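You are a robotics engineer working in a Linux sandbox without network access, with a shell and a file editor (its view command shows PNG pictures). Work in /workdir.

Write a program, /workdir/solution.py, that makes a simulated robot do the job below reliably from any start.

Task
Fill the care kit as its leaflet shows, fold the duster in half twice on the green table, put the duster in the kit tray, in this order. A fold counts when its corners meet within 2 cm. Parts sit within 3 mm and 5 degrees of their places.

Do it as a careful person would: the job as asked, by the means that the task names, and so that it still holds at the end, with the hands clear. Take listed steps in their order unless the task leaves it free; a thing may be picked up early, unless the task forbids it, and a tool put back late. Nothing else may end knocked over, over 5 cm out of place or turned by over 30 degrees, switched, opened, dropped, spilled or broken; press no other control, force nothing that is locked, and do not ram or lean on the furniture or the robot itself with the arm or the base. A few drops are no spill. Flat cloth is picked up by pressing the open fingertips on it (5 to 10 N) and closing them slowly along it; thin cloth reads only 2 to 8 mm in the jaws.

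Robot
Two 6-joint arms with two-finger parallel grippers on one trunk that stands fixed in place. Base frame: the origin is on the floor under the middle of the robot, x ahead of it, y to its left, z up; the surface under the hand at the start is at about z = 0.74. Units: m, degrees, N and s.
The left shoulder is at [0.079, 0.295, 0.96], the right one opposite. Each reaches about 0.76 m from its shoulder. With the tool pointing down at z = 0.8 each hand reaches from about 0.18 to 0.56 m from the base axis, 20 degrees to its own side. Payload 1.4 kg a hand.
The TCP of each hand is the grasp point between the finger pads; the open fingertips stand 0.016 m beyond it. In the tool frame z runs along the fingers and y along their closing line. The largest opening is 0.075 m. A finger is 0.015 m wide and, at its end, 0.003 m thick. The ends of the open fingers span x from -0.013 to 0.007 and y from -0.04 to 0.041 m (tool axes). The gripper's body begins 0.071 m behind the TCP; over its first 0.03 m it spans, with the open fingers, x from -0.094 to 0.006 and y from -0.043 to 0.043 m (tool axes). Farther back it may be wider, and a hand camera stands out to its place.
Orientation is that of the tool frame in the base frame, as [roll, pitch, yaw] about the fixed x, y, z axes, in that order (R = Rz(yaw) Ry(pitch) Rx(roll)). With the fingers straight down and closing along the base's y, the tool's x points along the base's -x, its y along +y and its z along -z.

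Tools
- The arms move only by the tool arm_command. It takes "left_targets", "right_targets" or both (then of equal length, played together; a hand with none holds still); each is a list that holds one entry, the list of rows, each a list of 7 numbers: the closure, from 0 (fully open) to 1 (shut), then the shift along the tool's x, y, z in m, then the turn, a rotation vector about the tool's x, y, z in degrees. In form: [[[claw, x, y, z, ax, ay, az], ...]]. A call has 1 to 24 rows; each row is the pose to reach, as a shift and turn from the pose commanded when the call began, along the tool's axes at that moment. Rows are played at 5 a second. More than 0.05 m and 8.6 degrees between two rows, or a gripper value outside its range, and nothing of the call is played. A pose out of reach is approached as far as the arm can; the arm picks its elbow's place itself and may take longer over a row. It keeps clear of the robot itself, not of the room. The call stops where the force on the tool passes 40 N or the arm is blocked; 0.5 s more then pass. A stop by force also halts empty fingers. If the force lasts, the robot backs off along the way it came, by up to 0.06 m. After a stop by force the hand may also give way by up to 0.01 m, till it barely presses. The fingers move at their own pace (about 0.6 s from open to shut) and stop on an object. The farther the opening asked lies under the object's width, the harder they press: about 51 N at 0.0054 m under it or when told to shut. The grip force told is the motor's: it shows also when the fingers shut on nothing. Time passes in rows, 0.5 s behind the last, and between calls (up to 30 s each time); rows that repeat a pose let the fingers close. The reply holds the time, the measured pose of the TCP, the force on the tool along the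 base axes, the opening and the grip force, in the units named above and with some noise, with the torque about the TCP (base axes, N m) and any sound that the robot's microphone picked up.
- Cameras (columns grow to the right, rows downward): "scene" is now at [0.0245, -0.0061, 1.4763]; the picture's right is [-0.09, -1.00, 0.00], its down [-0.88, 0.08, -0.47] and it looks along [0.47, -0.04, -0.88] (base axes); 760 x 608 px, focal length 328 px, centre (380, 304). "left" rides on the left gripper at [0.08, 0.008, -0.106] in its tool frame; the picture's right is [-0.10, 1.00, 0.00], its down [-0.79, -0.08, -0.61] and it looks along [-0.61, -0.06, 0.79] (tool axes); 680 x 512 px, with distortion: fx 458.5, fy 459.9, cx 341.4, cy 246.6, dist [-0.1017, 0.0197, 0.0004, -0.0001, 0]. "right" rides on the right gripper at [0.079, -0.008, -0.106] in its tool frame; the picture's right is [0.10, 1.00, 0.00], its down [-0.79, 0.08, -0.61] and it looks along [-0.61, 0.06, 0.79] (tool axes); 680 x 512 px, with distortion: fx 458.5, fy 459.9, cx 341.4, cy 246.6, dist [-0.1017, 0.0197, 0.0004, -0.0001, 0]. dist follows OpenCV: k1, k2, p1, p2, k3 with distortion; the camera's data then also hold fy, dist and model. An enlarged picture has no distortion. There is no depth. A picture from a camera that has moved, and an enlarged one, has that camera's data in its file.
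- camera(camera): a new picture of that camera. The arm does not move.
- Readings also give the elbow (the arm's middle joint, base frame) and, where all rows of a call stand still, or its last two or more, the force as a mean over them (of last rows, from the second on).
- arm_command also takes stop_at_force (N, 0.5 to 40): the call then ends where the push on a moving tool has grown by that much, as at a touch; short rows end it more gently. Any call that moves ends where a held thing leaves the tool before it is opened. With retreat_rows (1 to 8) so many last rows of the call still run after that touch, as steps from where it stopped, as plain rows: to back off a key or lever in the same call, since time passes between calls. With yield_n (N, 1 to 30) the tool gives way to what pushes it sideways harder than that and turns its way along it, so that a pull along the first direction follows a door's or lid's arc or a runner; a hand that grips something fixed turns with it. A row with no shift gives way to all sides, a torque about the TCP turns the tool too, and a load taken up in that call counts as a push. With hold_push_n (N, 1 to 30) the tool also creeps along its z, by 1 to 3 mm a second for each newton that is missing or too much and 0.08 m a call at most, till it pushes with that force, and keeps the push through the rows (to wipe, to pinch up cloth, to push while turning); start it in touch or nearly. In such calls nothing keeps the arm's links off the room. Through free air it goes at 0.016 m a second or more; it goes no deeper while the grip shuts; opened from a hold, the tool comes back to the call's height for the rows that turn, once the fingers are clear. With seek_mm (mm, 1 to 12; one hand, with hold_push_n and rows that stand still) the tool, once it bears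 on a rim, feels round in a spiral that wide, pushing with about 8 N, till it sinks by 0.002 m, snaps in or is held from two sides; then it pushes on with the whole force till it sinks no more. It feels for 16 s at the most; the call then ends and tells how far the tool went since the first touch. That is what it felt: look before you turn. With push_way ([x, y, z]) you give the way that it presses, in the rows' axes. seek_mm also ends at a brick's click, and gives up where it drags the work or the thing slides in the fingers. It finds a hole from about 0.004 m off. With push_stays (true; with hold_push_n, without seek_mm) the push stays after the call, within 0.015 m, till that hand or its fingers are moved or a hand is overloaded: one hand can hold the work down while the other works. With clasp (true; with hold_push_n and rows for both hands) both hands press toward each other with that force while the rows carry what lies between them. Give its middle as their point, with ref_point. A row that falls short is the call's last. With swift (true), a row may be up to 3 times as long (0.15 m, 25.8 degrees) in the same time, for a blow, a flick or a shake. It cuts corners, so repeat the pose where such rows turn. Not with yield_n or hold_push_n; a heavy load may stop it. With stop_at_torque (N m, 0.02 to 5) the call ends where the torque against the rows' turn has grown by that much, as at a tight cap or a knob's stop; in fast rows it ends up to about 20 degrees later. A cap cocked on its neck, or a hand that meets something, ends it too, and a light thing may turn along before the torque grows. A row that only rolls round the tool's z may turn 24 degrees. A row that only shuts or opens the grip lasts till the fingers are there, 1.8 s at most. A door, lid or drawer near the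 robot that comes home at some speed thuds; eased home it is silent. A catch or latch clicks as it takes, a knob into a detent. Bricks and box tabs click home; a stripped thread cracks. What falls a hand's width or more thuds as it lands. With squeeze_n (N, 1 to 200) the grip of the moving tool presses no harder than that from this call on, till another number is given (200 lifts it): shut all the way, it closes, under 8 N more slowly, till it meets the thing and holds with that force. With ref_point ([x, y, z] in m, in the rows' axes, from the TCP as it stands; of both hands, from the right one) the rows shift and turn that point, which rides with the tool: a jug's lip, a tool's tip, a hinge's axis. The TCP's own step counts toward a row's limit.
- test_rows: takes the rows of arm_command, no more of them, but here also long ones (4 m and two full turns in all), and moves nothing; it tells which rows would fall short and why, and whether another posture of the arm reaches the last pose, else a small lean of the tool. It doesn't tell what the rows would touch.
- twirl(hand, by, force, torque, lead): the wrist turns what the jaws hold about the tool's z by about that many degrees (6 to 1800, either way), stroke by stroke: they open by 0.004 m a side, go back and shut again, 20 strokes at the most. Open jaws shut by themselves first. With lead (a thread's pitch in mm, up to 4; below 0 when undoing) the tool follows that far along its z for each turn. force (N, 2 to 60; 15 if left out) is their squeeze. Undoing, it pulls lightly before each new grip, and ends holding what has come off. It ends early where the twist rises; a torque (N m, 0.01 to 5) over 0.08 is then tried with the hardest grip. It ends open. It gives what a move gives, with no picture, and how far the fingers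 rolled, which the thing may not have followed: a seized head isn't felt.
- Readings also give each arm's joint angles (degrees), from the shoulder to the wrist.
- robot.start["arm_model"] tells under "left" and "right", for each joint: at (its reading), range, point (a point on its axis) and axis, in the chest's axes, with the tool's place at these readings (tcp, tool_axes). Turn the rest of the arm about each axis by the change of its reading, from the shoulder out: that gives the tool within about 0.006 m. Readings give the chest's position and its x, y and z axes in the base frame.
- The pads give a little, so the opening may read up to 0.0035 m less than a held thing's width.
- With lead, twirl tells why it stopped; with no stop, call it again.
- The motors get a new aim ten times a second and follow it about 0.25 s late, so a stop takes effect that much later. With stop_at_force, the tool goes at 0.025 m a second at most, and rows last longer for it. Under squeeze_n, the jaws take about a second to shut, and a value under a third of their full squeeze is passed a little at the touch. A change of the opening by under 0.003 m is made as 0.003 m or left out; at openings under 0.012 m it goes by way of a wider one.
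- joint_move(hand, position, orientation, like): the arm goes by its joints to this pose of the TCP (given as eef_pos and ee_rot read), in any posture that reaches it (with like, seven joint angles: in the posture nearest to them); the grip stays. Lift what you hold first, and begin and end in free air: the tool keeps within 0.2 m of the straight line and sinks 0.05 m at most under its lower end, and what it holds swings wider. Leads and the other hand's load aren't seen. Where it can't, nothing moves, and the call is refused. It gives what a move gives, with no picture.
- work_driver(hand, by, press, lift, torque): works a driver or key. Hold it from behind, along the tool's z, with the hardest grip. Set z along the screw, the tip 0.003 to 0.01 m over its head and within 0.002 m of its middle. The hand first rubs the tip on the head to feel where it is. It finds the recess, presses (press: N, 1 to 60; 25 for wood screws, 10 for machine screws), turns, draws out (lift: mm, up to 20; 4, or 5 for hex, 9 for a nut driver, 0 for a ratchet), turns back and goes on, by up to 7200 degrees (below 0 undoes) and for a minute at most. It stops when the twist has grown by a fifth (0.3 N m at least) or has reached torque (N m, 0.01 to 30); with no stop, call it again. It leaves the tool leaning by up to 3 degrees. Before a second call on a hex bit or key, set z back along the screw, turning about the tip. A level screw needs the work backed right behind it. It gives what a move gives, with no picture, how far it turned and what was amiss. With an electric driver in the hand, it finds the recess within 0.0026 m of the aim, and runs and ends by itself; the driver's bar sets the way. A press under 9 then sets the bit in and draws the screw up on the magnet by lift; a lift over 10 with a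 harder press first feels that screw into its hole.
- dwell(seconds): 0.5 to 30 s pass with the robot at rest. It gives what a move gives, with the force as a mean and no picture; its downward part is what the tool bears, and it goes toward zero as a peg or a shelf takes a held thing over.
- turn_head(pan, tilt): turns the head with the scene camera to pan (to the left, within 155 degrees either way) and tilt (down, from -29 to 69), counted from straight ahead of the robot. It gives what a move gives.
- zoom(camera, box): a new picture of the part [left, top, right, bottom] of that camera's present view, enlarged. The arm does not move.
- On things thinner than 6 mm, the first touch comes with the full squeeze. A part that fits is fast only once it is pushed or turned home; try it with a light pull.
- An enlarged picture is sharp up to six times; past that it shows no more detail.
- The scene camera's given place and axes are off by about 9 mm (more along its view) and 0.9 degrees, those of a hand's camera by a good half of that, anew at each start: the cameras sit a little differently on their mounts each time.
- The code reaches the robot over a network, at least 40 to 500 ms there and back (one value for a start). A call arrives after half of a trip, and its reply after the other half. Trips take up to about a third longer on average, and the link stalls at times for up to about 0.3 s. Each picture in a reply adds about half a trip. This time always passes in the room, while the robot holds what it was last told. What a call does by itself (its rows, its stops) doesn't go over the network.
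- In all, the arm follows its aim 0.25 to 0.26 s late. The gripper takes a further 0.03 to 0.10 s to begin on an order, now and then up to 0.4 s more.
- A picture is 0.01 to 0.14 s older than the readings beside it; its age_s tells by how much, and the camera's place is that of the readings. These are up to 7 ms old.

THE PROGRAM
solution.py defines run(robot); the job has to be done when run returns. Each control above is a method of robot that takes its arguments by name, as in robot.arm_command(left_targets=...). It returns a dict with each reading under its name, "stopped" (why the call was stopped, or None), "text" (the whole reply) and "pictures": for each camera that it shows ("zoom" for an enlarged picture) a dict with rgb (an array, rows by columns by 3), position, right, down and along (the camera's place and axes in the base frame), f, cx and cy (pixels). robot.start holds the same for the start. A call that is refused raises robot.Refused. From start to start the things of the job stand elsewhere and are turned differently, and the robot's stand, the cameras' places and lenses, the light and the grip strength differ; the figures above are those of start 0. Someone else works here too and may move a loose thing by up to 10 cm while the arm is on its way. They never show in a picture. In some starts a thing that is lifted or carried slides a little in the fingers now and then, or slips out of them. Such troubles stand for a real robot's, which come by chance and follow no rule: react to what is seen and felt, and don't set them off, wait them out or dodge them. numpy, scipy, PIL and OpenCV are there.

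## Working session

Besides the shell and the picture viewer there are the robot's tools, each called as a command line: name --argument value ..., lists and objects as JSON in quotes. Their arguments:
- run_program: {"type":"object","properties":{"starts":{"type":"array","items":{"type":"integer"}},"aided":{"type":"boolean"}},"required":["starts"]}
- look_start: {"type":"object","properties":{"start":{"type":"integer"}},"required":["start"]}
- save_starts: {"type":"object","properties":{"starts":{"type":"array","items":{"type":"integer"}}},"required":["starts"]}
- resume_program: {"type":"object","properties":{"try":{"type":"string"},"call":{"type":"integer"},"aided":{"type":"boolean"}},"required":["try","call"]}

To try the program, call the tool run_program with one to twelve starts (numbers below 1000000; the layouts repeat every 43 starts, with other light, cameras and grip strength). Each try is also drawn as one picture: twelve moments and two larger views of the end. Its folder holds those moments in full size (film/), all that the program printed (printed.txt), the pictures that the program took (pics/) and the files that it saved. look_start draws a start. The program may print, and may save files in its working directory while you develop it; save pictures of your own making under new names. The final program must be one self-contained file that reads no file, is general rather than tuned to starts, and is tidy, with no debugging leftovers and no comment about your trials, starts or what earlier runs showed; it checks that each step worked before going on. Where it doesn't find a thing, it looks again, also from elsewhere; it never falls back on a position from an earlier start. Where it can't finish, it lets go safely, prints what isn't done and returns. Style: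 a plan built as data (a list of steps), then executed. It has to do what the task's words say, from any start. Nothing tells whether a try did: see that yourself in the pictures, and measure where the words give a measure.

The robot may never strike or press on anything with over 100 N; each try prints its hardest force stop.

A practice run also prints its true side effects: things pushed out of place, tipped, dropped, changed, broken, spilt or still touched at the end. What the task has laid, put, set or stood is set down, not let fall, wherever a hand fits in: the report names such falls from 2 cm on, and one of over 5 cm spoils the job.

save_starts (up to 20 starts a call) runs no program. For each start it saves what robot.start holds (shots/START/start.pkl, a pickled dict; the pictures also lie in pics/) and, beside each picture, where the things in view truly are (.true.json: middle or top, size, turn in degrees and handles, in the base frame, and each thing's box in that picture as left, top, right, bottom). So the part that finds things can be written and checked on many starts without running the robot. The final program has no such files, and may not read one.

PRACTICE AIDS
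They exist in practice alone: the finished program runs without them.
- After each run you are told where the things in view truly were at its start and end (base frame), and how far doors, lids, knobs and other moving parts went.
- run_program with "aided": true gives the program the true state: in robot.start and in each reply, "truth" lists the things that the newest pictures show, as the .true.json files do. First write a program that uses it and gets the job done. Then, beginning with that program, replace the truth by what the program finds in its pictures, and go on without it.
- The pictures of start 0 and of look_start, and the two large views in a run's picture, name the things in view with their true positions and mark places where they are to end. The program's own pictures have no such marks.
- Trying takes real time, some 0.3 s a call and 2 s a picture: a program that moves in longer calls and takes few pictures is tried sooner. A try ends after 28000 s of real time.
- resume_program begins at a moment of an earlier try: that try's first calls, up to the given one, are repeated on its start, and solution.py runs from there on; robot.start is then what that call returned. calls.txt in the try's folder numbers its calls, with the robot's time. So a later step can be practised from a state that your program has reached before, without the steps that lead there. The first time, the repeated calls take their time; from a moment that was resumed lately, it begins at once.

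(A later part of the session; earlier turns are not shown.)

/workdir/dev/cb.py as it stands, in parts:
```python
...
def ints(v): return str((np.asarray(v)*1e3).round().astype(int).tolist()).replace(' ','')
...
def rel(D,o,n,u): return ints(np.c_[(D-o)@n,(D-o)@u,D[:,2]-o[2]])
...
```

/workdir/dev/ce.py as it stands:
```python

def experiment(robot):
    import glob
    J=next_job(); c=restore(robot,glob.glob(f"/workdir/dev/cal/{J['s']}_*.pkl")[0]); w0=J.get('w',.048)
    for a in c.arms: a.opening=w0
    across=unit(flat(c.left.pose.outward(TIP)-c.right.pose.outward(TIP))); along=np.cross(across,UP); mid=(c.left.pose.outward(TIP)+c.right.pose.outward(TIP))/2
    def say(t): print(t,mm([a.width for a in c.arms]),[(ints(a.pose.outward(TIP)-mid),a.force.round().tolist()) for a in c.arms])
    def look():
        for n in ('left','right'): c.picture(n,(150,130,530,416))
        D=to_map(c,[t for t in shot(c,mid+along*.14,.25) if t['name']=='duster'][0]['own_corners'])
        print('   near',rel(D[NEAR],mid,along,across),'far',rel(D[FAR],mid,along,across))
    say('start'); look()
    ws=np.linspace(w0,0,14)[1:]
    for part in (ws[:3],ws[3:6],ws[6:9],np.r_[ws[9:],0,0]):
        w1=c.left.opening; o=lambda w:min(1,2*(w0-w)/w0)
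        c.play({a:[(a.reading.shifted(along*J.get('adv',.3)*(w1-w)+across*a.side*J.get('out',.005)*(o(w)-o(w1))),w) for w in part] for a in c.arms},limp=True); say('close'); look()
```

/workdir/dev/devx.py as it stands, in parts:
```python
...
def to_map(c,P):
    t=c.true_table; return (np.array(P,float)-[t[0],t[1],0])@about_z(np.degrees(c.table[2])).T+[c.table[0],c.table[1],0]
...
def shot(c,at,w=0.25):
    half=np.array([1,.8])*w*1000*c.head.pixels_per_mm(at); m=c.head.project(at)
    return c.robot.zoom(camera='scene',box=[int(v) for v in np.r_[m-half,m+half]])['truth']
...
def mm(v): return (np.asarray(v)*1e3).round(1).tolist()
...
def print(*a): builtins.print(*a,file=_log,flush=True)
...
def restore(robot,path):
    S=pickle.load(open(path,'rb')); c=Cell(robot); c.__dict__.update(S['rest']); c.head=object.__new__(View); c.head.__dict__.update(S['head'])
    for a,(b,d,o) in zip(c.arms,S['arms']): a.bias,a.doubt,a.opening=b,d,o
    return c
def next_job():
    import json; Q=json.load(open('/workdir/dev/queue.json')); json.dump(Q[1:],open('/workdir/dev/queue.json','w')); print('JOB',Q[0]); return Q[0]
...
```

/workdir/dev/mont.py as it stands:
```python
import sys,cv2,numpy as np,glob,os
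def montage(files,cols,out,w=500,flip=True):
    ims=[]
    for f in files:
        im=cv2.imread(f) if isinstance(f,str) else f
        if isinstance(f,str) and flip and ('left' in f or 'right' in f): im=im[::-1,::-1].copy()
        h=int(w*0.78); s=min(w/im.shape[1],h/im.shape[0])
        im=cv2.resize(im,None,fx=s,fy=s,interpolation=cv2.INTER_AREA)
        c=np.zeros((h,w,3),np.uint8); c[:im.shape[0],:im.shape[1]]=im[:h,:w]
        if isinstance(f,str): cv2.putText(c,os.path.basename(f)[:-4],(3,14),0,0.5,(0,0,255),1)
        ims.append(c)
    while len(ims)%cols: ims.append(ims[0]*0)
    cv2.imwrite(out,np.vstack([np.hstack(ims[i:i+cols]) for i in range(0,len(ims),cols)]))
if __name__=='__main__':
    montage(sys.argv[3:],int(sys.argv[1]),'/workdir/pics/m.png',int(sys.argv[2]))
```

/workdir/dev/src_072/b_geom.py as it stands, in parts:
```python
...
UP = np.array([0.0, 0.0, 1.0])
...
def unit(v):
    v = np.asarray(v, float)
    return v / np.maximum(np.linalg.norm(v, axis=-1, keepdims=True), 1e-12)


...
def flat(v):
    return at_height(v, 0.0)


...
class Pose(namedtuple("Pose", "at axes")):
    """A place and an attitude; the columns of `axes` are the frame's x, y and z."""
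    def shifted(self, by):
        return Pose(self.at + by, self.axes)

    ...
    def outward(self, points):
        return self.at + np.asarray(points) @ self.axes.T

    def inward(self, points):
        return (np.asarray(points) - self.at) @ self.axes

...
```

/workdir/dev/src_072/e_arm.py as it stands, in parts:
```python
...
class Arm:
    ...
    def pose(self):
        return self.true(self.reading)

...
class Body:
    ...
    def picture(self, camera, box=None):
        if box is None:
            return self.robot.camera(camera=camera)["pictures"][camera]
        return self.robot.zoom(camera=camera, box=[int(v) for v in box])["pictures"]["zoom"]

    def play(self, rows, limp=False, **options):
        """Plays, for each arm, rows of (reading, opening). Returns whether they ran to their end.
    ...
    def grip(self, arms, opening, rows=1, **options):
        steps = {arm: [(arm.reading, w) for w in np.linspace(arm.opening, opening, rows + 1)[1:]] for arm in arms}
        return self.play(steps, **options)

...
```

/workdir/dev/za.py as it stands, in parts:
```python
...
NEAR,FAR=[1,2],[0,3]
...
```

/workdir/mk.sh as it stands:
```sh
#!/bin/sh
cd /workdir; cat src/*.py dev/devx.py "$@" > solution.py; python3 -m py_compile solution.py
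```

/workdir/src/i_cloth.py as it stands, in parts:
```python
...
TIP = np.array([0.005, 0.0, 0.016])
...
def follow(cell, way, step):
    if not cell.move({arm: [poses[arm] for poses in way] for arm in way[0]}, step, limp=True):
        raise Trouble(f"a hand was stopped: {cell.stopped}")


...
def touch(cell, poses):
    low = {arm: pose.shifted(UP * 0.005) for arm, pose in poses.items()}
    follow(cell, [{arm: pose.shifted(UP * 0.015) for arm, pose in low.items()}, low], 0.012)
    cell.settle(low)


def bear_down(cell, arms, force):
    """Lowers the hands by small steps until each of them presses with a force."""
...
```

View /workdir/pics/m.png

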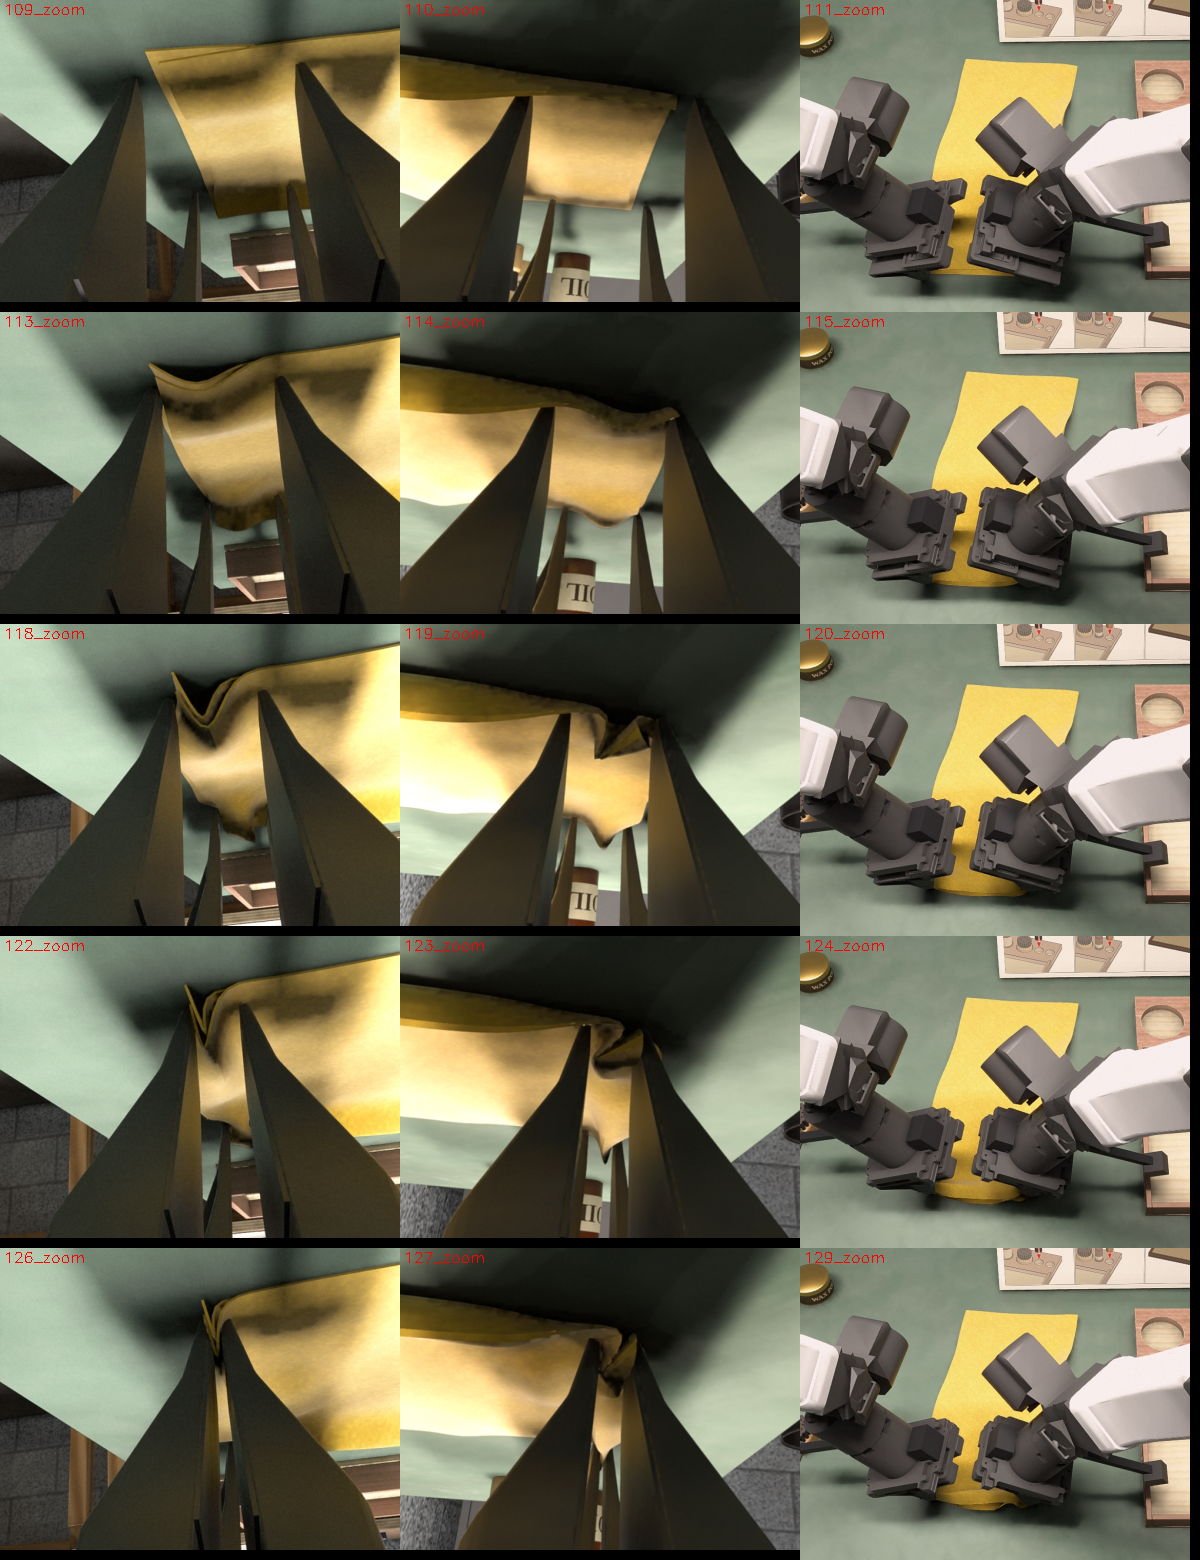

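```bash
cd /workdir && python3 - <<'EOF'
s=open('dev/ce.py').read()
s=s.replace("say('start'); look()","say('start')").replace("for part in (ws[:3],ws[3:6],ws[6:9],np.r_[ws[9:],0,0]):","for part in np.split(np.r_[ws,0,0,0,0,0][:J.get('n',15)],J['cuts']):")
open('dev/ce.py','w').write(s)
EOF
echo '[{"s":9,"cuts":[]},{"s":9,"cuts":[6,11],"n":18},{"s":9,"cuts":[9,15],"n":18}]' > dev/queue.json; ./mk.sh dev/ka.py dev/cb.py dev/ce.py
```

```text
(no output)
```

resume_program --try "087_start9" --call 87 --aided true

```text
start 9: the program ran to its end; ended at 138 s after 4 calls; force stops 0; side effects: duster is still touched; picture: runs/089_start9/film.png
truly, at the start (base frame, m): polish tin middle [0.685, 0.394, 0.755], turned -11.0 degrees; oil bottle middle [0.376, 0.381, 0.779], turned -39.0 degrees; buffing brush middle [0.436, 0.351, 0.759], turned -90.0 degrees; filler stick middle [0.611, 0.43, 0.765], turned 170.0 degrees; filler stick middle [0.433, 0.45, 0.765], turned 130.0 degrees; duster middle [0.51, 0.149, 0.74], its own corners [[0.331, 0.304, 0.741], [0.356, -0.019, 0.741], [0.679, 0.001, 0.741], [0.653, 0.323, 0.741]], 100% lying open; green table top [0.585, 0.08, 0.74], turned -90.0 degrees; kit tray top [0.439, -0.186, 0.745], turned -90.0 degrees; kit tray middle [0.48, -0.186, 0.753], turned -90.0 degrees
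truly, at the end (base frame, m): polish tin middle [0.685, 0.394, 0.755], turned -11.0 degrees; oil bottle middle [0.376, 0.381, 0.779], turned -39.0 degrees; buffing brush middle [0.436, 0.351, 0.759], turned -90.0 degrees; filler stick middle [0.611, 0.43, 0.765], turned 170.0 degrees; filler stick middle [0.433, 0.45, 0.765], turned 130.0 degrees; duster middle [0.485, 0.109, 0.742], its own corners [[0.361, 0.195, 0.74], [0.643, 0.169, 0.741], [0.648, 0.17, 0.742], [0.36, 0.19, 0.744]], 48% lying open; kit tray middle [0.48, -0.186, 0.753], turned -90.0 degrees; care kit leaflet middle [0.783, -0.083, 0.873], turned -89.0 degrees
```

resume_program --try "087_start9" --call 87 --aided true

```text
start 9: the program ran to its end; ended at 142 s after 12 calls; force stops 0; side effects: duster is still touched; picture: runs/090_start9/film.png
truly, at the start (base frame, m): polish tin middle [0.685, 0.394, 0.755], turned -11.0 degrees; oil bottle middle [0.376, 0.381, 0.779], turned -39.0 degrees; buffing brush middle [0.436, 0.351, 0.759], turned -90.0 degrees; filler stick middle [0.611, 0.43, 0.765], turned 170.0 degrees; filler stick middle [0.433, 0.45, 0.765], turned 130.0 degrees; duster middle [0.51, 0.149, 0.74], its own corners [[0.331, 0.304, 0.741], [0.356, -0.019, 0.741], [0.679, 0.001, 0.741], [0.653, 0.323, 0.741]], 100% lying open; green table top [0.585, 0.08, 0.74], turned -90.0 degrees; kit tray top [0.439, -0.186, 0.745], turned -90.0 degrees; kit tray middle [0.48, -0.186, 0.753], turned -90.0 degrees
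truly, at the end (base frame, m): polish tin middle [0.685, 0.394, 0.755], turned -11.0 degrees; oil bottle middle [0.376, 0.381, 0.779], turned -39.0 degrees; buffing brush middle [0.436, 0.351, 0.759], turned -90.0 degrees; filler stick middle [0.611, 0.43, 0.765], turned 170.0 degrees; filler stick middle [0.433, 0.45, 0.765], turned 130.0 degrees; duster middle [0.485, 0.109, 0.742], its own corners [[0.363, 0.193, 0.741], [0.643, 0.17, 0.741], [0.646, 0.17, 0.742], [0.362, 0.189, 0.745]], 48% lying open; kit tray middle [0.48, -0.186, 0.753], turned -90.0 degrees; care kit leaflet middle [0.783, -0.083, 0.873], turned -89.0 degrees
```

resume_program --try "087_start9" --call 87 --aided true

```text
start 9: the program ran to its end; ended at 142 s after 12 calls; force stops 0; side effects: duster is still touched; picture: runs/091_start9/film.png
truly, at the start (base frame, m): polish tin middle [0.685, 0.394, 0.755], turned -11.0 degrees; oil bottle middle [0.376, 0.381, 0.779], turned -39.0 degrees; buffing brush middle [0.436, 0.351, 0.759], turned -90.0 degrees; filler stick middle [0.611, 0.43, 0.765], turned 170.0 degrees; filler stick middle [0.433, 0.45, 0.765], turned 130.0 degrees; duster middle [0.51, 0.149, 0.74], its own corners [[0.331, 0.304, 0.741], [0.356, -0.019, 0.741], [0.679, 0.001, 0.741], [0.653, 0.323, 0.741]], 100% lying open; green table top [0.585, 0.08, 0.74], turned -90.0 degrees; kit tray top [0.439, -0.186, 0.745], turned -90.0 degrees; kit tray middle [0.48, -0.186, 0.753], turned -90.0 degrees
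truly, at the end (base frame, m): polish tin middle [0.685, 0.394, 0.755], turned -11.0 degrees; oil bottle middle [0.376, 0.381, 0.779], turned -39.0 degrees; buffing brush middle [0.436, 0.351, 0.759], turned -90.0 degrees; filler stick middle [0.611, 0.43, 0.765], turned 170.0 degrees; filler stick middle [0.433, 0.45, 0.765], turned 130.0 degrees; duster middle [0.478, 0.116, 0.743], its own corners [[0.361, 0.193, 0.741], [0.641, 0.171, 0.741], [0.622, 0.198, 0.741], [0.361, 0.189, 0.745]], 47% lying open; kit tray middle [0.48, -0.186, 0.753], turned -90.0 degrees; care kit leaflet middle [0.783, -0.083, 0.873], turned -89.0 degrees
```

```bash
cd /workdir; R=$(ls -d runs/*_start* | tail -3); for r in $R; do cat $r/log.txt; done; python3 dev/mont.py 3 360 $(for r in $R; do ls $r/pics/*zoom.png | awk -F/ '{split($4,a,"_"); if (a[1]+0>=100) print}'; done)
```

```text
JOB {'s': 9, 'cuts': []}
start [47.6, 47.9] [('[2,62,1]', [-2.0, 1.0, 9.0]), ('[-2,-62,-1]', [-3.0, -3.0, 8.0])]
close [3.0, 2.7] [('[14,62,2]', [-0.0, -0.0, 8.0]), ('[13,-60,0]', [-2.0, -1.0, 4.0])]
   near [[11,75,1],[10,69,5]] far [[294,62,2],[299,63,3]]
real 13
JOB {'s': 9, 'cuts': [6, 11], 'n': 18}
start [47.6, 47.9] [('[2,62,1]', [-2.0, 1.0, 9.0]), ('[-2,-62,-1]', [-3.0, -3.0, 8.0])]
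close [25.2, 24.8] [('[10,63,1]', [-3.0, -0.0, 7.0]), ('[6,-61,0]', [-3.0, -1.0, 4.0])]
   near [[-3,77,2],[-3,72,4]] far [[297,63,2],[302,63,3]]
close [7.2, 7.8] [('[14,61,2]', [0.0, 1.0, 3.0]), ('[10,-59,1]', [-1.0, 0.0, 1.0])]
   near [[9,73,1],[9,68,5]] far [[293,63,2],[297,63,3]]
close [2.6, 3.3] [('[16,61,2]', [-2.0, 0.0, 1.0]), ('[13,-59,1]', [-2.0, -2.0, 1.0])]
   near [[13,73,2],[12,69,6]] far [[294,63,2],[297,63,3]]
real 28
JOB {'s': 9, 'cuts': [9, 15], 'n': 18}
start [47.6, 47.9] [('[2,62,1]', [-2.0, 1.0, 9.0]), ('[-2,-62,-1]', [-3.0, -3.0, 8.0])]
close [14.1, 14.0] [('[13,63,1]', [-3.0, -1.0, 7.0]), ('[9,-61,0]', [-3.0, -2.0, 4.0])]
   near [[6,74,2],[5,70,5]] far [[295,62,2],[300,62,3]]
close [2.7, 2.7] [('[15,62,2]', [-3.0, 1.0, 7.0]), ('[13,-59,0]', [-3.0, -1.0, 4.0])]
   near [[11,73,2],[11,69,6]] far [[292,64,2],[272,90,2]]
close [2.7, 2.7] [('[15,62,2]', [-3.0, -1.0, 6.0]), ('[13,-59,0]', [-1.0, -1.0, 5.0])]
   near [[11,73,2],[11,69,6]] far [[292,64,2],[272,90,2]]
real 43
```

View /workdir/pics/m.png

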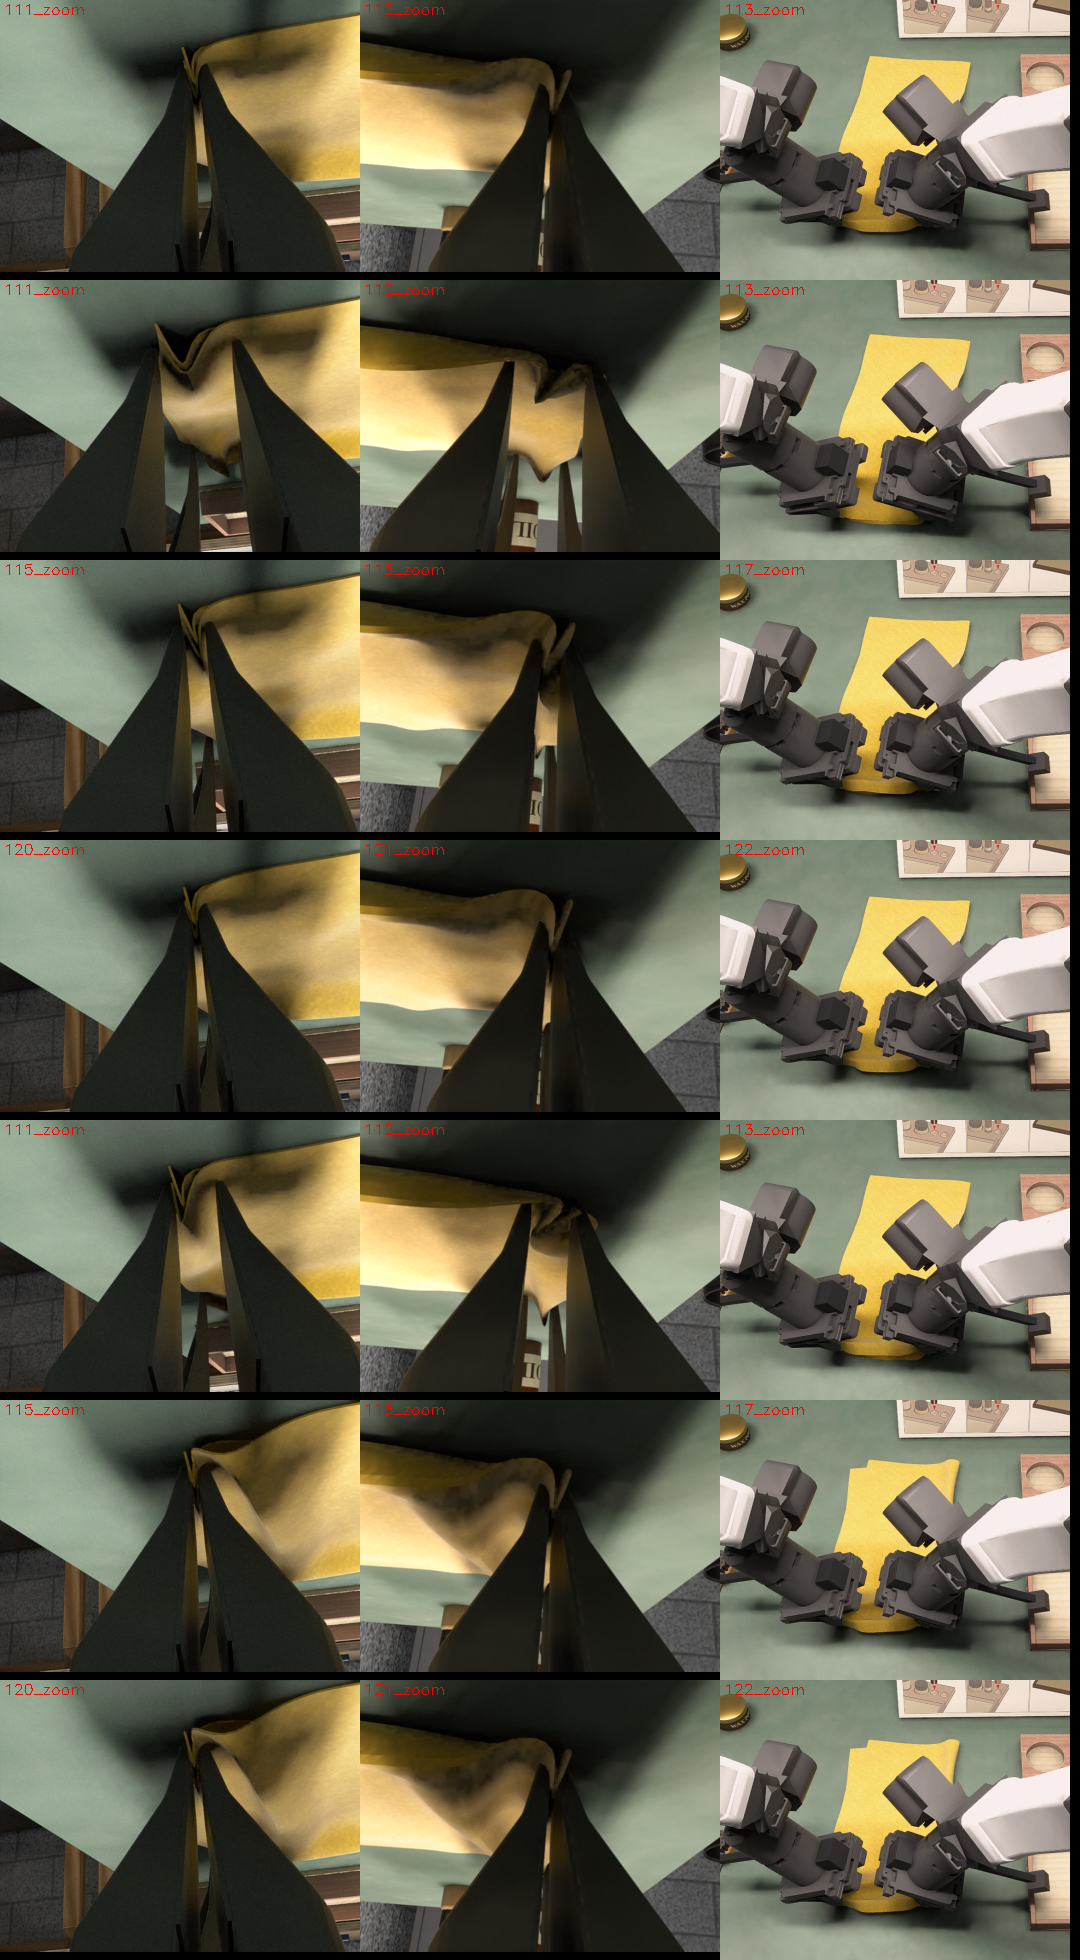

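```bash
cd /workdir && cat > dev/ce.py <<'EOF'

def experiment(robot):
    import glob
    J=next_job(); c=restore(robot,glob.glob(f"/workdir/dev/cal/{J['s']}_*.pkl")[0]); w0=J.get('w',.048)
    for a in c.arms: a.opening=w0
    across=unit(flat(c.left.pose.outward(TIP)-c.right.pose.outward(TIP))); along=np.cross(across,UP); mid=(c.left.pose.outward(TIP)+c.right.pose.outward(TIP))/2
    def look(t):
        D=to_map(c,[t for t in shot(c,mid+along*.14,.25) if t['name']=='duster'][0]['own_corners'])
        print(' ',t,mm([a.width for a in c.arms]),[(round(a.squeeze),round(a.force[2])) for a in c.arms],'near',rel(D[NEAR],c.left.pose.outward(TIP),along,across),'far',ints((D[2]-D[1])[:2]))
    o=lambda w:min(1,2*(w0-w)/w0)
    def close(part,up=0.):
        w1=c.left.opening
        c.play({a:[(a.reading.shifted(UP*up+along*J.get('adv',.3)*(w1-w)+across*a.side*J.get('out',.005)*(o(w)-o(w1))),w) for w in part] for a in c.arms},limp=True)
    e=J['to']; close(np.r_[np.linspace(w0,e,int((w0-e)/.0034)+1)[1:],e,e])
    if 'up' in J:
        look('first'); c.play({a:[(a.reading.shifted(UP*J['up']),e)]*2 for a in c.arms},limp=True)
        for w in J['then']: c.grip(c.arms,w,limp=True)
    look('shut')
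    follow(c,[{a:a.pose.shifted(UP*.026+along*.008) for a in c.arms}],.008); look('lift')
EOF
echo '[{"s":9,"to":0.0074,"up":0.003,"then":[0.0037,0]},{"s":9,"to":0.0015},{"s":9,"to":0.0072,"up":0.003,"then":[0.0037,0],"adv":0.31},{"s":9,"to":0.0015,"adv":0.31},{"s":9,"to":0.0076,"up":0.003,"then":[0.0037,0],"adv":0.29},{"s":9,"to":0.0015,"adv":0.29}]' > dev/queue.json; ./mk.sh dev/ka.py dev/cb.py dev/ce.py
```

```text
(no output)
```

resume_program --try "087_start9" --call 87 --aided true

```text
start 9: the program ran to its end; ended at 148 s after 8 calls; force stops 0; side effects: duster is still touched; picture: runs/092_start9/film.png
truly, at the start (base frame, m): polish tin middle [0.685, 0.394, 0.755], turned -11.0 degrees; oil bottle middle [0.376, 0.381, 0.779], turned -39.0 degrees; buffing brush middle [0.436, 0.351, 0.759], turned -90.0 degrees; filler stick middle [0.611, 0.43, 0.765], turned 170.0 degrees; filler stick middle [0.433, 0.45, 0.765], turned 130.0 degrees; duster middle [0.51, 0.149, 0.74], its own corners [[0.331, 0.304, 0.741], [0.356, -0.019, 0.741], [0.679, 0.001, 0.741], [0.653, 0.323, 0.741]], 100% lying open; green table top [0.585, 0.08, 0.74], turned -90.0 degrees; kit tray top [0.439, -0.186, 0.745], turned -90.0 degrees; kit tray middle [0.48, -0.186, 0.753], turned -90.0 degrees
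truly, at the end (base frame, m): polish tin middle [0.685, 0.394, 0.755], turned -11.0 degrees; oil bottle middle [0.376, 0.381, 0.779], turned -39.0 degrees; buffing brush middle [0.436, 0.351, 0.759], turned -90.0 degrees; filler stick middle [0.611, 0.43, 0.765], turned 170.0 degrees; filler stick middle [0.433, 0.45, 0.765], turned 130.0 degrees; duster middle [0.485, 0.108, 0.746], its own corners [[0.368, 0.191, 0.765], [0.643, 0.169, 0.741], [0.647, 0.17, 0.742], [0.368, 0.188, 0.769]], 47% lying open; kit tray top [0.439, -0.186, 0.745], turned -90.0 degrees; kit tray middle [0.48, -0.186, 0.753], turned -90.0 degrees; care kit leaflet middle [0.783, -0.083, 0.873], turned -89.0 degrees
```

resume_program --try "087_start9" --call 87 --aided true

```text
start 9: the program ran to its end; ended at 140 s after 4 calls; force stops 0; side effects: duster is still touched; picture: runs/093_start9/film.png
truly, at the start (base frame, m): polish tin middle [0.685, 0.394, 0.755], turned -11.0 degrees; oil bottle middle [0.376, 0.381, 0.779], turned -39.0 degrees; buffing brush middle [0.436, 0.351, 0.759], turned -90.0 degrees; filler stick middle [0.611, 0.43, 0.765], turned 170.0 degrees; filler stick middle [0.433, 0.45, 0.765], turned 130.0 degrees; duster middle [0.51, 0.149, 0.74], its own corners [[0.331, 0.304, 0.741], [0.356, -0.019, 0.741], [0.679, 0.001, 0.741], [0.653, 0.323, 0.741]], 100% lying open; green table top [0.585, 0.08, 0.74], turned -90.0 degrees; kit tray top [0.439, -0.186, 0.745], turned -90.0 degrees; kit tray middle [0.48, -0.186, 0.753], turned -90.0 degrees
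truly, at the end (base frame, m): polish tin middle [0.685, 0.394, 0.755], turned -11.0 degrees; oil bottle middle [0.376, 0.381, 0.779], turned -39.0 degrees; buffing brush middle [0.436, 0.351, 0.759], turned -90.0 degrees; filler stick middle [0.611, 0.43, 0.765], turned 170.0 degrees; filler stick middle [0.433, 0.45, 0.765], turned 130.0 degrees; duster middle [0.481, 0.114, 0.746], its own corners [[0.37, 0.194, 0.763], [0.641, 0.171, 0.741], [0.625, 0.192, 0.741], [0.37, 0.19, 0.766]], 45% lying open; kit tray top [0.439, -0.186, 0.745], turned -90.0 degrees; kit tray middle [0.48, -0.186, 0.753], turned -90.0 degrees; care kit leaflet middle [0.783, -0.083, 0.873], turned -89.0 degrees
```

resume_program --try "087_start9" --call 87 --aided true

```text
start 9: the program ran to its end; ended at 149 s after 9 calls; force stops 0; side effects: duster is still touched; picture: runs/094_start9/film.png
truly, at the start (base frame, m): polish tin middle [0.685, 0.394, 0.755], turned -11.0 degrees; oil bottle middle [0.376, 0.381, 0.779], turned -39.0 degrees; buffing brush middle [0.436, 0.351, 0.759], turned -90.0 degrees; filler stick middle [0.611, 0.43, 0.765], turned 170.0 degrees; filler stick middle [0.433, 0.45, 0.765], turned 130.0 degrees; duster middle [0.51, 0.149, 0.74], its own corners [[0.331, 0.304, 0.741], [0.356, -0.019, 0.741], [0.679, 0.001, 0.741], [0.653, 0.323, 0.741]], 100% lying open; green table top [0.585, 0.08, 0.74], turned -90.0 degrees; kit tray top [0.439, -0.186, 0.745], turned -90.0 degrees; kit tray middle [0.48, -0.186, 0.753], turned -90.0 degrees
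truly, at the end (base frame, m): polish tin middle [0.685, 0.394, 0.755], turned -11.0 degrees; oil bottle middle [0.376, 0.381, 0.779], turned -39.0 degrees; buffing brush middle [0.436, 0.351, 0.759], turned -90.0 degrees; filler stick middle [0.611, 0.43, 0.765], turned 170.0 degrees; filler stick middle [0.433, 0.45, 0.765], turned 130.0 degrees; duster middle [0.486, 0.107, 0.746], its own corners [[0.369, 0.193, 0.765], [0.643, 0.17, 0.741], [0.648, 0.17, 0.742], [0.369, 0.191, 0.769]], 47% lying open; kit tray top [0.439, -0.186, 0.745], turned -90.0 degrees; kit tray middle [0.48, -0.186, 0.753], turned -90.0 degrees; care kit leaflet middle [0.783, -0.083, 0.873], turned -89.0 degrees
```

resume_program --try "087_start9" --call 87 --aided true

```text
start 9: the program ran to its end; ended at 139 s after 4 calls; force stops 0; side effects: duster is still touched; picture: runs/095_start9/film.png
truly, at the start (base frame, m): polish tin middle [0.685, 0.394, 0.755], turned -11.0 degrees; oil bottle middle [0.376, 0.381, 0.779], turned -39.0 degrees; buffing brush middle [0.436, 0.351, 0.759], turned -90.0 degrees; filler stick middle [0.611, 0.43, 0.765], turned 170.0 degrees; filler stick middle [0.433, 0.45, 0.765], turned 130.0 degrees; duster middle [0.51, 0.149, 0.74], its own corners [[0.331, 0.304, 0.741], [0.356, -0.019, 0.741], [0.679, 0.001, 0.741], [0.653, 0.323, 0.741]], 100% lying open; green table top [0.585, 0.08, 0.74], turned -90.0 degrees; kit tray top [0.439, -0.186, 0.745], turned -90.0 degrees; kit tray middle [0.48, -0.186, 0.753], turned -90.0 degrees
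truly, at the end (base frame, m): polish tin middle [0.685, 0.394, 0.755], turned -11.0 degrees; oil bottle middle [0.376, 0.381, 0.779], turned -39.0 degrees; buffing brush middle [0.436, 0.351, 0.759], turned -90.0 degrees; filler stick middle [0.611, 0.43, 0.765], turned 170.0 degrees; filler stick middle [0.433, 0.45, 0.765], turned 130.0 degrees; duster middle [0.482, 0.114, 0.746], its own corners [[0.37, 0.195, 0.763], [0.642, 0.171, 0.741], [0.625, 0.193, 0.741], [0.369, 0.19, 0.766]], 45% lying open; kit tray top [0.439, -0.186, 0.745], turned -90.0 degrees; kit tray middle [0.48, -0.186, 0.753], turned -90.0 degrees; care kit leaflet middle [0.783, -0.083, 0.873], turned -89.0 degrees
```

resume_program --try "087_start9" --call 87 --aided true

```text
start 9: the program ran to its end; ended at 148 s after 8 calls; force stops 0; side effects: duster is still touched; picture: runs/096_start9/film.png
truly, at the start (base frame, m): polish tin middle [0.685, 0.394, 0.755], turned -11.0 degrees; oil bottle middle [0.376, 0.381, 0.779], turned -39.0 degrees; buffing brush middle [0.436, 0.351, 0.759], turned -90.0 degrees; filler stick middle [0.611, 0.43, 0.765], turned 170.0 degrees; filler stick middle [0.433, 0.45, 0.765], turned 130.0 degrees; duster middle [0.51, 0.149, 0.74], its own corners [[0.331, 0.304, 0.741], [0.356, -0.019, 0.741], [0.679, 0.001, 0.741], [0.653, 0.323, 0.741]], 100% lying open; green table top [0.585, 0.08, 0.74], turned -90.0 degrees; kit tray top [0.439, -0.186, 0.745], turned -90.0 degrees; kit tray middle [0.48, -0.186, 0.753], turned -90.0 degrees
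truly, at the end (base frame, m): polish tin middle [0.685, 0.394, 0.755], turned -11.0 degrees; oil bottle middle [0.376, 0.381, 0.779], turned -39.0 degrees; buffing brush middle [0.436, 0.351, 0.759], turned -90.0 degrees; filler stick middle [0.611, 0.43, 0.765], turned 170.0 degrees; filler stick middle [0.433, 0.45, 0.765], turned 130.0 degrees; duster middle [0.481, 0.114, 0.747], its own corners [[0.368, 0.191, 0.765], [0.64, 0.171, 0.741], [0.631, 0.194, 0.741], [0.368, 0.188, 0.771]], 47% lying open; kit tray top [0.439, -0.186, 0.745], turned -90.0 degrees; kit tray middle [0.48, -0.186, 0.753], turned -90.0 degrees; care kit leaflet middle [0.783, -0.083, 0.873], turned -89.0 degrees
```

resume_program --try "087_start9" --call 87 --aided true

```text
start 9: the program ran to its end; ended at 139 s after 4 calls; force stops 0; side effects: duster is still touched; picture: runs/097_start9/film.png
truly, at the start (base frame, m): polish tin middle [0.685, 0.394, 0.755], turned -11.0 degrees; oil bottle middle [0.376, 0.381, 0.779], turned -39.0 degrees; buffing brush middle [0.436, 0.351, 0.759], turned -90.0 degrees; filler stick middle [0.611, 0.43, 0.765], turned 170.0 degrees; filler stick middle [0.433, 0.45, 0.765], turned 130.0 degrees; duster middle [0.51, 0.149, 0.74], its own corners [[0.331, 0.304, 0.741], [0.356, -0.019, 0.741], [0.679, 0.001, 0.741], [0.653, 0.323, 0.741]], 100% lying open; green table top [0.585, 0.08, 0.74], turned -90.0 degrees; kit tray top [0.439, -0.186, 0.745], turned -90.0 degrees; kit tray middle [0.48, -0.186, 0.753], turned -90.0 degrees
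truly, at the end (base frame, m): polish tin middle [0.685, 0.394, 0.755], turned -11.0 degrees; oil bottle middle [0.376, 0.381, 0.779], turned -39.0 degrees; buffing brush middle [0.436, 0.351, 0.759], turned -90.0 degrees; filler stick middle [0.611, 0.43, 0.765], turned 170.0 degrees; filler stick middle [0.433, 0.45, 0.765], turned 130.0 degrees; duster middle [0.482, 0.114, 0.746], its own corners [[0.369, 0.194, 0.763], [0.642, 0.17, 0.741], [0.628, 0.19, 0.741], [0.369, 0.189, 0.766]], 46% lying open; kit tray top [0.439, -0.186, 0.745], turned -90.0 degrees; kit tray middle [0.48, -0.186, 0.753], turned -90.0 degrees; care kit leaflet middle [0.783, -0.083, 0.873], turned -89.0 degrees
```

```bash
cd /workdir; R=$(ls -d runs/*_start* | tail -6); for r in $R; do grep -v ^real $r/log.txt; done
```

```text
JOB {'s': 9, 'to': 0.0074, 'up': 0.003, 'then': [0.0037, 0]}
  first [6.9, 6.5] [(0, 7), (4, 5)] near [[-1,11,-1],[-2,7,3]] far [5,1]
  shut [4.7, 2.6] [(8, 0), (58, 1)] near [[-1,11,-1],[-1,8,2]] far [4,1]
  lift [4.7, 2.6] [(7, -2), (58, -2)] near [[-2,10,-2],[-1,7,2]] far [4,1]
JOB {'s': 9, 'to': 0.0015}
  shut [3.7, 3.4] [(25, 7), (16, 4)] near [[-1,11,0],[-2,7,3]] far [-16,21]
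  lift [3.6, 3.4] [(24, -1), (15, 0)] near [[-1,11,0],[-2,7,3]] far [-16,21]
JOB {'s': 9, 'to': 0.0072, 'up': 0.003, 'then': [0.0037, 0], 'adv': 0.31}
  first [7.6, 6.5] [(1, 4), (1, 1)] near [[-3,11,-1],[-3,7,3]] far [5,0]
  shut [4.3, 2.7] [(9, 0), (58, 0)] near [[-1,7,-2],[-2,5,3]] far [5,0]
  lift [4.3, 2.7] [(9, -2), (58, -2)] near [[-2,7,-2],[-2,5,2]] far [5,0]
JOB {'s': 9, 'to': 0.0015, 'adv': 0.31}
  shut [3.9, 3.4] [(23, 7), (18, 4)] near [[-1,12,0],[-1,7,3]] far [-17,22]
  lift [3.7, 3.3] [(23, -2), (18, -1)] near [[-1,12,0],[-2,7,3]] far [-17,22]
JOB {'s': 9, 'to': 0.0076, 'up': 0.003, 'then': [0.0037, 0], 'adv': 0.29}
  first [7.7, 6.5] [(0, 7), (4, 5)] near [[-1,10,-1],[-1,6,5]] far [-10,23]
  shut [4.4, 4.4] [(8, 0), (6, 1)] near [[-1,9,-2],[-2,6,4]] far [-9,23]
  lift [4.4, 4.4] [(8, -1), (6, -2)] near [[-1,10,-2],[-1,7,4]] far [-9,23]
JOB {'s': 9, 'to': 0.0015, 'adv': 0.29}
  shut [3.9, 3.3] [(22, 7), (19, 5)] near [[-2,10,0],[-2,6,3]] far [-14,19]
  lift [3.7, 3.2] [(22, -1), (19, -2)] near [[-2,11,0],[-2,6,3]] far [-14,20]
```

```bash
cd /workdir
python3 - <<'EOF'
s=open('dev/ce.py').read()
s=s.replace("    e=J['to']; close","""    if 'shift' in J:
        P={a:Pose(a.pose.at+along*J.get('fwd',0)+(across*J['shift'] if a is c.right else 0),a.pose.axes) for a in c.arms}
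        follow(c,[{a:a.pose.shifted(UP*.02) for a in c.arms}],.01); w0=J.get('w2',w0); c.grip(c.arms,w0); touch(c,P); bear_down(c,c.arms,10)
        print('  at',[ints(a.pose.outward(TIP)-mid) for a in c.arms]); c.picture('right',(150,130,530,416))
    e=J.get('to',.0015); close""").replace("    look('shut')\n","    c.picture('right',(150,130,530,416))\n")
open('dev/ce.py','w').write(s)
EOF
echo '[{"s":9,"shift":-0.009},{"s":9,"shift":0.014},{"s":9,"shift":0,"w2":0.043,"fwd":-0.0025},{"s":9,"shift":-0.0085},{"s":9,"shift":0.013},{"s":9,"shift":0.0005,"w2":0.043,"fwd":-0.0025}]' > dev/queue.json; ./mk.sh dev/ka.py dev/cb.py dev/ce.py
```

```text
(no output)
```

resume_program --try "087_start9" --call 87 --aided true

```text
start 9: the program ran to its end; ended at 149 s after 15 calls; force stops 0; side effects: duster is still touched; picture: runs/098_start9/film.png
truly, at the start (base frame, m): polish tin middle [0.685, 0.394, 0.755], turned -11.0 degrees; oil bottle middle [0.376, 0.381, 0.779], turned -39.0 degrees; buffing brush middle [0.436, 0.351, 0.759], turned -90.0 degrees; filler stick middle [0.611, 0.43, 0.765], turned 170.0 degrees; filler stick middle [0.433, 0.45, 0.765], turned 130.0 degrees; duster middle [0.51, 0.149, 0.74], its own corners [[0.331, 0.304, 0.741], [0.356, -0.019, 0.741], [0.679, 0.001, 0.741], [0.653, 0.323, 0.741]], 100% lying open; green table top [0.585, 0.08, 0.74], turned -90.0 degrees; kit tray top [0.439, -0.186, 0.745], turned -90.0 degrees; kit tray middle [0.48, -0.186, 0.753], turned -90.0 degrees
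truly, at the end (base frame, m): polish tin middle [0.685, 0.394, 0.755], turned -11.0 degrees; oil bottle middle [0.376, 0.381, 0.779], turned -39.0 degrees; buffing brush middle [0.436, 0.351, 0.759], turned -90.0 degrees; filler stick middle [0.611, 0.43, 0.765], turned 170.0 degrees; filler stick middle [0.433, 0.45, 0.765], turned 130.0 degrees; duster middle [0.487, 0.108, 0.746], its own corners [[0.37, 0.198, 0.764], [0.645, 0.17, 0.741], [0.648, 0.17, 0.742], [0.37, 0.193, 0.767]], 46% lying open; kit tray top [0.439, -0.186, 0.745], turned -90.0 degrees; kit tray middle [0.48, -0.186, 0.753], turned -90.0 degrees; care kit leaflet middle [0.783, -0.083, 0.873], turned -89.0 degrees
```

resume_program --try "087_start9" --call 87 --aided true

```text
start 9: the program ran to its end; ended at 151 s after 16 calls; force stops 0; side effects: duster is still touched; picture: runs/099_start9/film.png
truly, at the start (base frame, m): polish tin middle [0.685, 0.394, 0.755], turned -11.0 degrees; oil bottle middle [0.376, 0.381, 0.779], turned -39.0 degrees; buffing brush middle [0.436, 0.351, 0.759], turned -90.0 degrees; filler stick middle [0.611, 0.43, 0.765], turned 170.0 degrees; filler stick middle [0.433, 0.45, 0.765], turned 130.0 degrees; duster middle [0.51, 0.149, 0.74], its own corners [[0.331, 0.304, 0.741], [0.356, -0.019, 0.741], [0.679, 0.001, 0.741], [0.653, 0.323, 0.741]], 100% lying open; green table top [0.585, 0.08, 0.74], turned -90.0 degrees; kit tray top [0.439, -0.186, 0.745], turned -90.0 degrees; kit tray middle [0.48, -0.186, 0.753], turned -90.0 degrees
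truly, at the end (base frame, m): polish tin middle [0.685, 0.394, 0.755], turned -11.0 degrees; oil bottle middle [0.376, 0.381, 0.779], turned -39.0 degrees; buffing brush middle [0.436, 0.351, 0.759], turned -90.0 degrees; filler stick middle [0.611, 0.43, 0.765], turned 170.0 degrees; filler stick middle [0.433, 0.45, 0.765], turned 130.0 degrees; duster middle [0.487, 0.108, 0.745], its own corners [[0.371, 0.198, 0.762], [0.644, 0.169, 0.741], [0.649, 0.169, 0.742], [0.371, 0.193, 0.765]], 46% lying open; kit tray middle [0.48, -0.186, 0.753], turned -90.0 degrees; care kit leaflet middle [0.783, -0.083, 0.873], turned -89.0 degrees
```

resume_program --try "087_start9" --call 87 --aided true

```text
start 9: the program ran to its end; ended at 150 s after 16 calls; force stops 0; side effects: duster is still touched; picture: runs/100_start9/film.png
truly, at the start (base frame, m): polish tin middle [0.685, 0.394, 0.755], turned -11.0 degrees; oil bottle middle [0.376, 0.381, 0.779], turned -39.0 degrees; buffing brush middle [0.436, 0.351, 0.759], turned -90.0 degrees; filler stick middle [0.611, 0.43, 0.765], turned 170.0 degrees; filler stick middle [0.433, 0.45, 0.765], turned 130.0 degrees; duster middle [0.51, 0.149, 0.74], its own corners [[0.331, 0.304, 0.741], [0.356, -0.019, 0.741], [0.679, 0.001, 0.741], [0.653, 0.323, 0.741]], 100% lying open; green table top [0.585, 0.08, 0.74], turned -90.0 degrees; kit tray top [0.439, -0.186, 0.745], turned -90.0 degrees; kit tray middle [0.48, -0.186, 0.753], turned -90.0 degrees
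truly, at the end (base frame, m): polish tin middle [0.685, 0.394, 0.755], turned -11.0 degrees; oil bottle middle [0.376, 0.381, 0.779], turned -39.0 degrees; buffing brush middle [0.436, 0.351, 0.759], turned -90.0 degrees; filler stick middle [0.611, 0.43, 0.765], turned 170.0 degrees; filler stick middle [0.433, 0.45, 0.765], turned 130.0 degrees; duster middle [0.485, 0.107, 0.745], its own corners [[0.367, 0.195, 0.762], [0.643, 0.166, 0.741], [0.648, 0.166, 0.742], [0.366, 0.189, 0.764]], 46% lying open; kit tray top [0.439, -0.186, 0.745], turned -90.0 degrees; kit tray middle [0.48, -0.186, 0.753], turned -90.0 degrees; care kit leaflet middle [0.783, -0.083, 0.873], turned -89.0 degrees
```

resume_program --try "087_start9" --call 87 --aided true

```text
start 9: the program ran to its end; ended at 154 s after 19 calls; force stops 0; side effects: duster is still touched; picture: runs/101_start9/film.png
truly, at the start (base frame, m): polish tin middle [0.685, 0.394, 0.755], turned -11.0 degrees; oil bottle middle [0.376, 0.381, 0.779], turned -39.0 degrees; buffing brush middle [0.436, 0.351, 0.759], turned -90.0 degrees; filler stick middle [0.611, 0.43, 0.765], turned 170.0 degrees; filler stick middle [0.433, 0.45, 0.765], turned 130.0 degrees; duster middle [0.51, 0.149, 0.74], its own corners [[0.331, 0.304, 0.741], [0.356, -0.019, 0.741], [0.679, 0.001, 0.741], [0.653, 0.323, 0.741]], 100% lying open; green table top [0.585, 0.08, 0.74], turned -90.0 degrees; kit tray top [0.439, -0.186, 0.745], turned -90.0 degrees; kit tray middle [0.48, -0.186, 0.753], turned -90.0 degrees
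truly, at the end (base frame, m): polish tin middle [0.685, 0.394, 0.755], turned -11.0 degrees; oil bottle middle [0.376, 0.381, 0.779], turned -39.0 degrees; buffing brush middle [0.436, 0.351, 0.759], turned -90.0 degrees; filler stick middle [0.611, 0.43, 0.765], turned 170.0 degrees; filler stick middle [0.433, 0.45, 0.765], turned 130.0 degrees; duster middle [0.487, 0.107, 0.745], its own corners [[0.37, 0.198, 0.762], [0.645, 0.167, 0.741], [0.649, 0.166, 0.742], [0.37, 0.193, 0.765]], 46% lying open; kit tray top [0.439, -0.186, 0.745], turned -90.0 degrees; kit tray middle [0.48, -0.186, 0.753], turned -90.0 degrees; care kit leaflet middle [0.783, -0.083, 0.873], turned -89.0 degrees
```

resume_program --try "087_start9" --call 87 --aided true

```text
start 9: the program ran to its end; ended at 151 s after 16 calls; force stops 0; side effects: duster is still touched; picture: runs/102_start9/film.png
truly, at the start (base frame, m): polish tin middle [0.685, 0.394, 0.755], turned -11.0 degrees; oil bottle middle [0.376, 0.381, 0.779], turned -39.0 degrees; buffing brush middle [0.436, 0.351, 0.759], turned -90.0 degrees; filler stick middle [0.611, 0.43, 0.765], turned 170.0 degrees; filler stick middle [0.433, 0.45, 0.765], turned 130.0 degrees; duster middle [0.51, 0.149, 0.74], its own corners [[0.331, 0.304, 0.741], [0.356, -0.019, 0.741], [0.679, 0.001, 0.741], [0.653, 0.323, 0.741]], 100% lying open; green table top [0.585, 0.08, 0.74], turned -90.0 degrees; kit tray top [0.439, -0.186, 0.745], turned -90.0 degrees; kit tray middle [0.48, -0.186, 0.753], turned -90.0 degrees
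truly, at the end (base frame, m): polish tin middle [0.685, 0.394, 0.755], turned -11.0 degrees; oil bottle middle [0.376, 0.381, 0.779], turned -39.0 degrees; buffing brush middle [0.436, 0.351, 0.759], turned -90.0 degrees; filler stick middle [0.611, 0.43, 0.765], turned 170.0 degrees; filler stick middle [0.433, 0.45, 0.765], turned 130.0 degrees; duster middle [0.486, 0.108, 0.745], its own corners [[0.371, 0.198, 0.762], [0.644, 0.169, 0.741], [0.649, 0.169, 0.742], [0.37, 0.193, 0.765]], 46% lying open; kit tray middle [0.48, -0.186, 0.753], turned -90.0 degrees; care kit leaflet middle [0.783, -0.083, 0.873], turned -89.0 degrees
```

resume_program --try "087_start9" --call 87 --aided true

```text
start 9: the program ran to its end; ended at 150 s after 16 calls; force stops 0; side effects: duster is still touched; picture: runs/103_start9/film.png
truly, at the start (base frame, m): polish tin middle [0.685, 0.394, 0.755], turned -11.0 degrees; oil bottle middle [0.376, 0.381, 0.779], turned -39.0 degrees; buffing brush middle [0.436, 0.351, 0.759], turned -90.0 degrees; filler stick middle [0.611, 0.43, 0.765], turned 170.0 degrees; filler stick middle [0.433, 0.45, 0.765], turned 130.0 degrees; duster middle [0.51, 0.149, 0.74], its own corners [[0.331, 0.304, 0.741], [0.356, -0.019, 0.741], [0.679, 0.001, 0.741], [0.653, 0.323, 0.741]], 100% lying open; green table top [0.585, 0.08, 0.74], turned -90.0 degrees; kit tray top [0.439, -0.186, 0.745], turned -90.0 degrees; kit tray middle [0.48, -0.186, 0.753], turned -90.0 degrees
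truly, at the end (base frame, m): polish tin middle [0.685, 0.394, 0.755], turned -11.0 degrees; oil bottle middle [0.376, 0.381, 0.779], turned -39.0 degrees; buffing brush middle [0.436, 0.351, 0.759], turned -90.0 degrees; filler stick middle [0.611, 0.43, 0.765], turned 170.0 degrees; filler stick middle [0.433, 0.45, 0.765], turned 130.0 degrees; duster middle [0.486, 0.107, 0.745], its own corners [[0.365, 0.193, 0.762], [0.644, 0.168, 0.741], [0.649, 0.168, 0.742], [0.364, 0.188, 0.764]], 46% lying open; kit tray top [0.439, -0.186, 0.745], turned -90.0 degrees; kit tray middle [0.48, -0.186, 0.753], turned -90.0 degrees; care kit leaflet middle [0.783, -0.083, 0.873], turned -89.0 degrees
```

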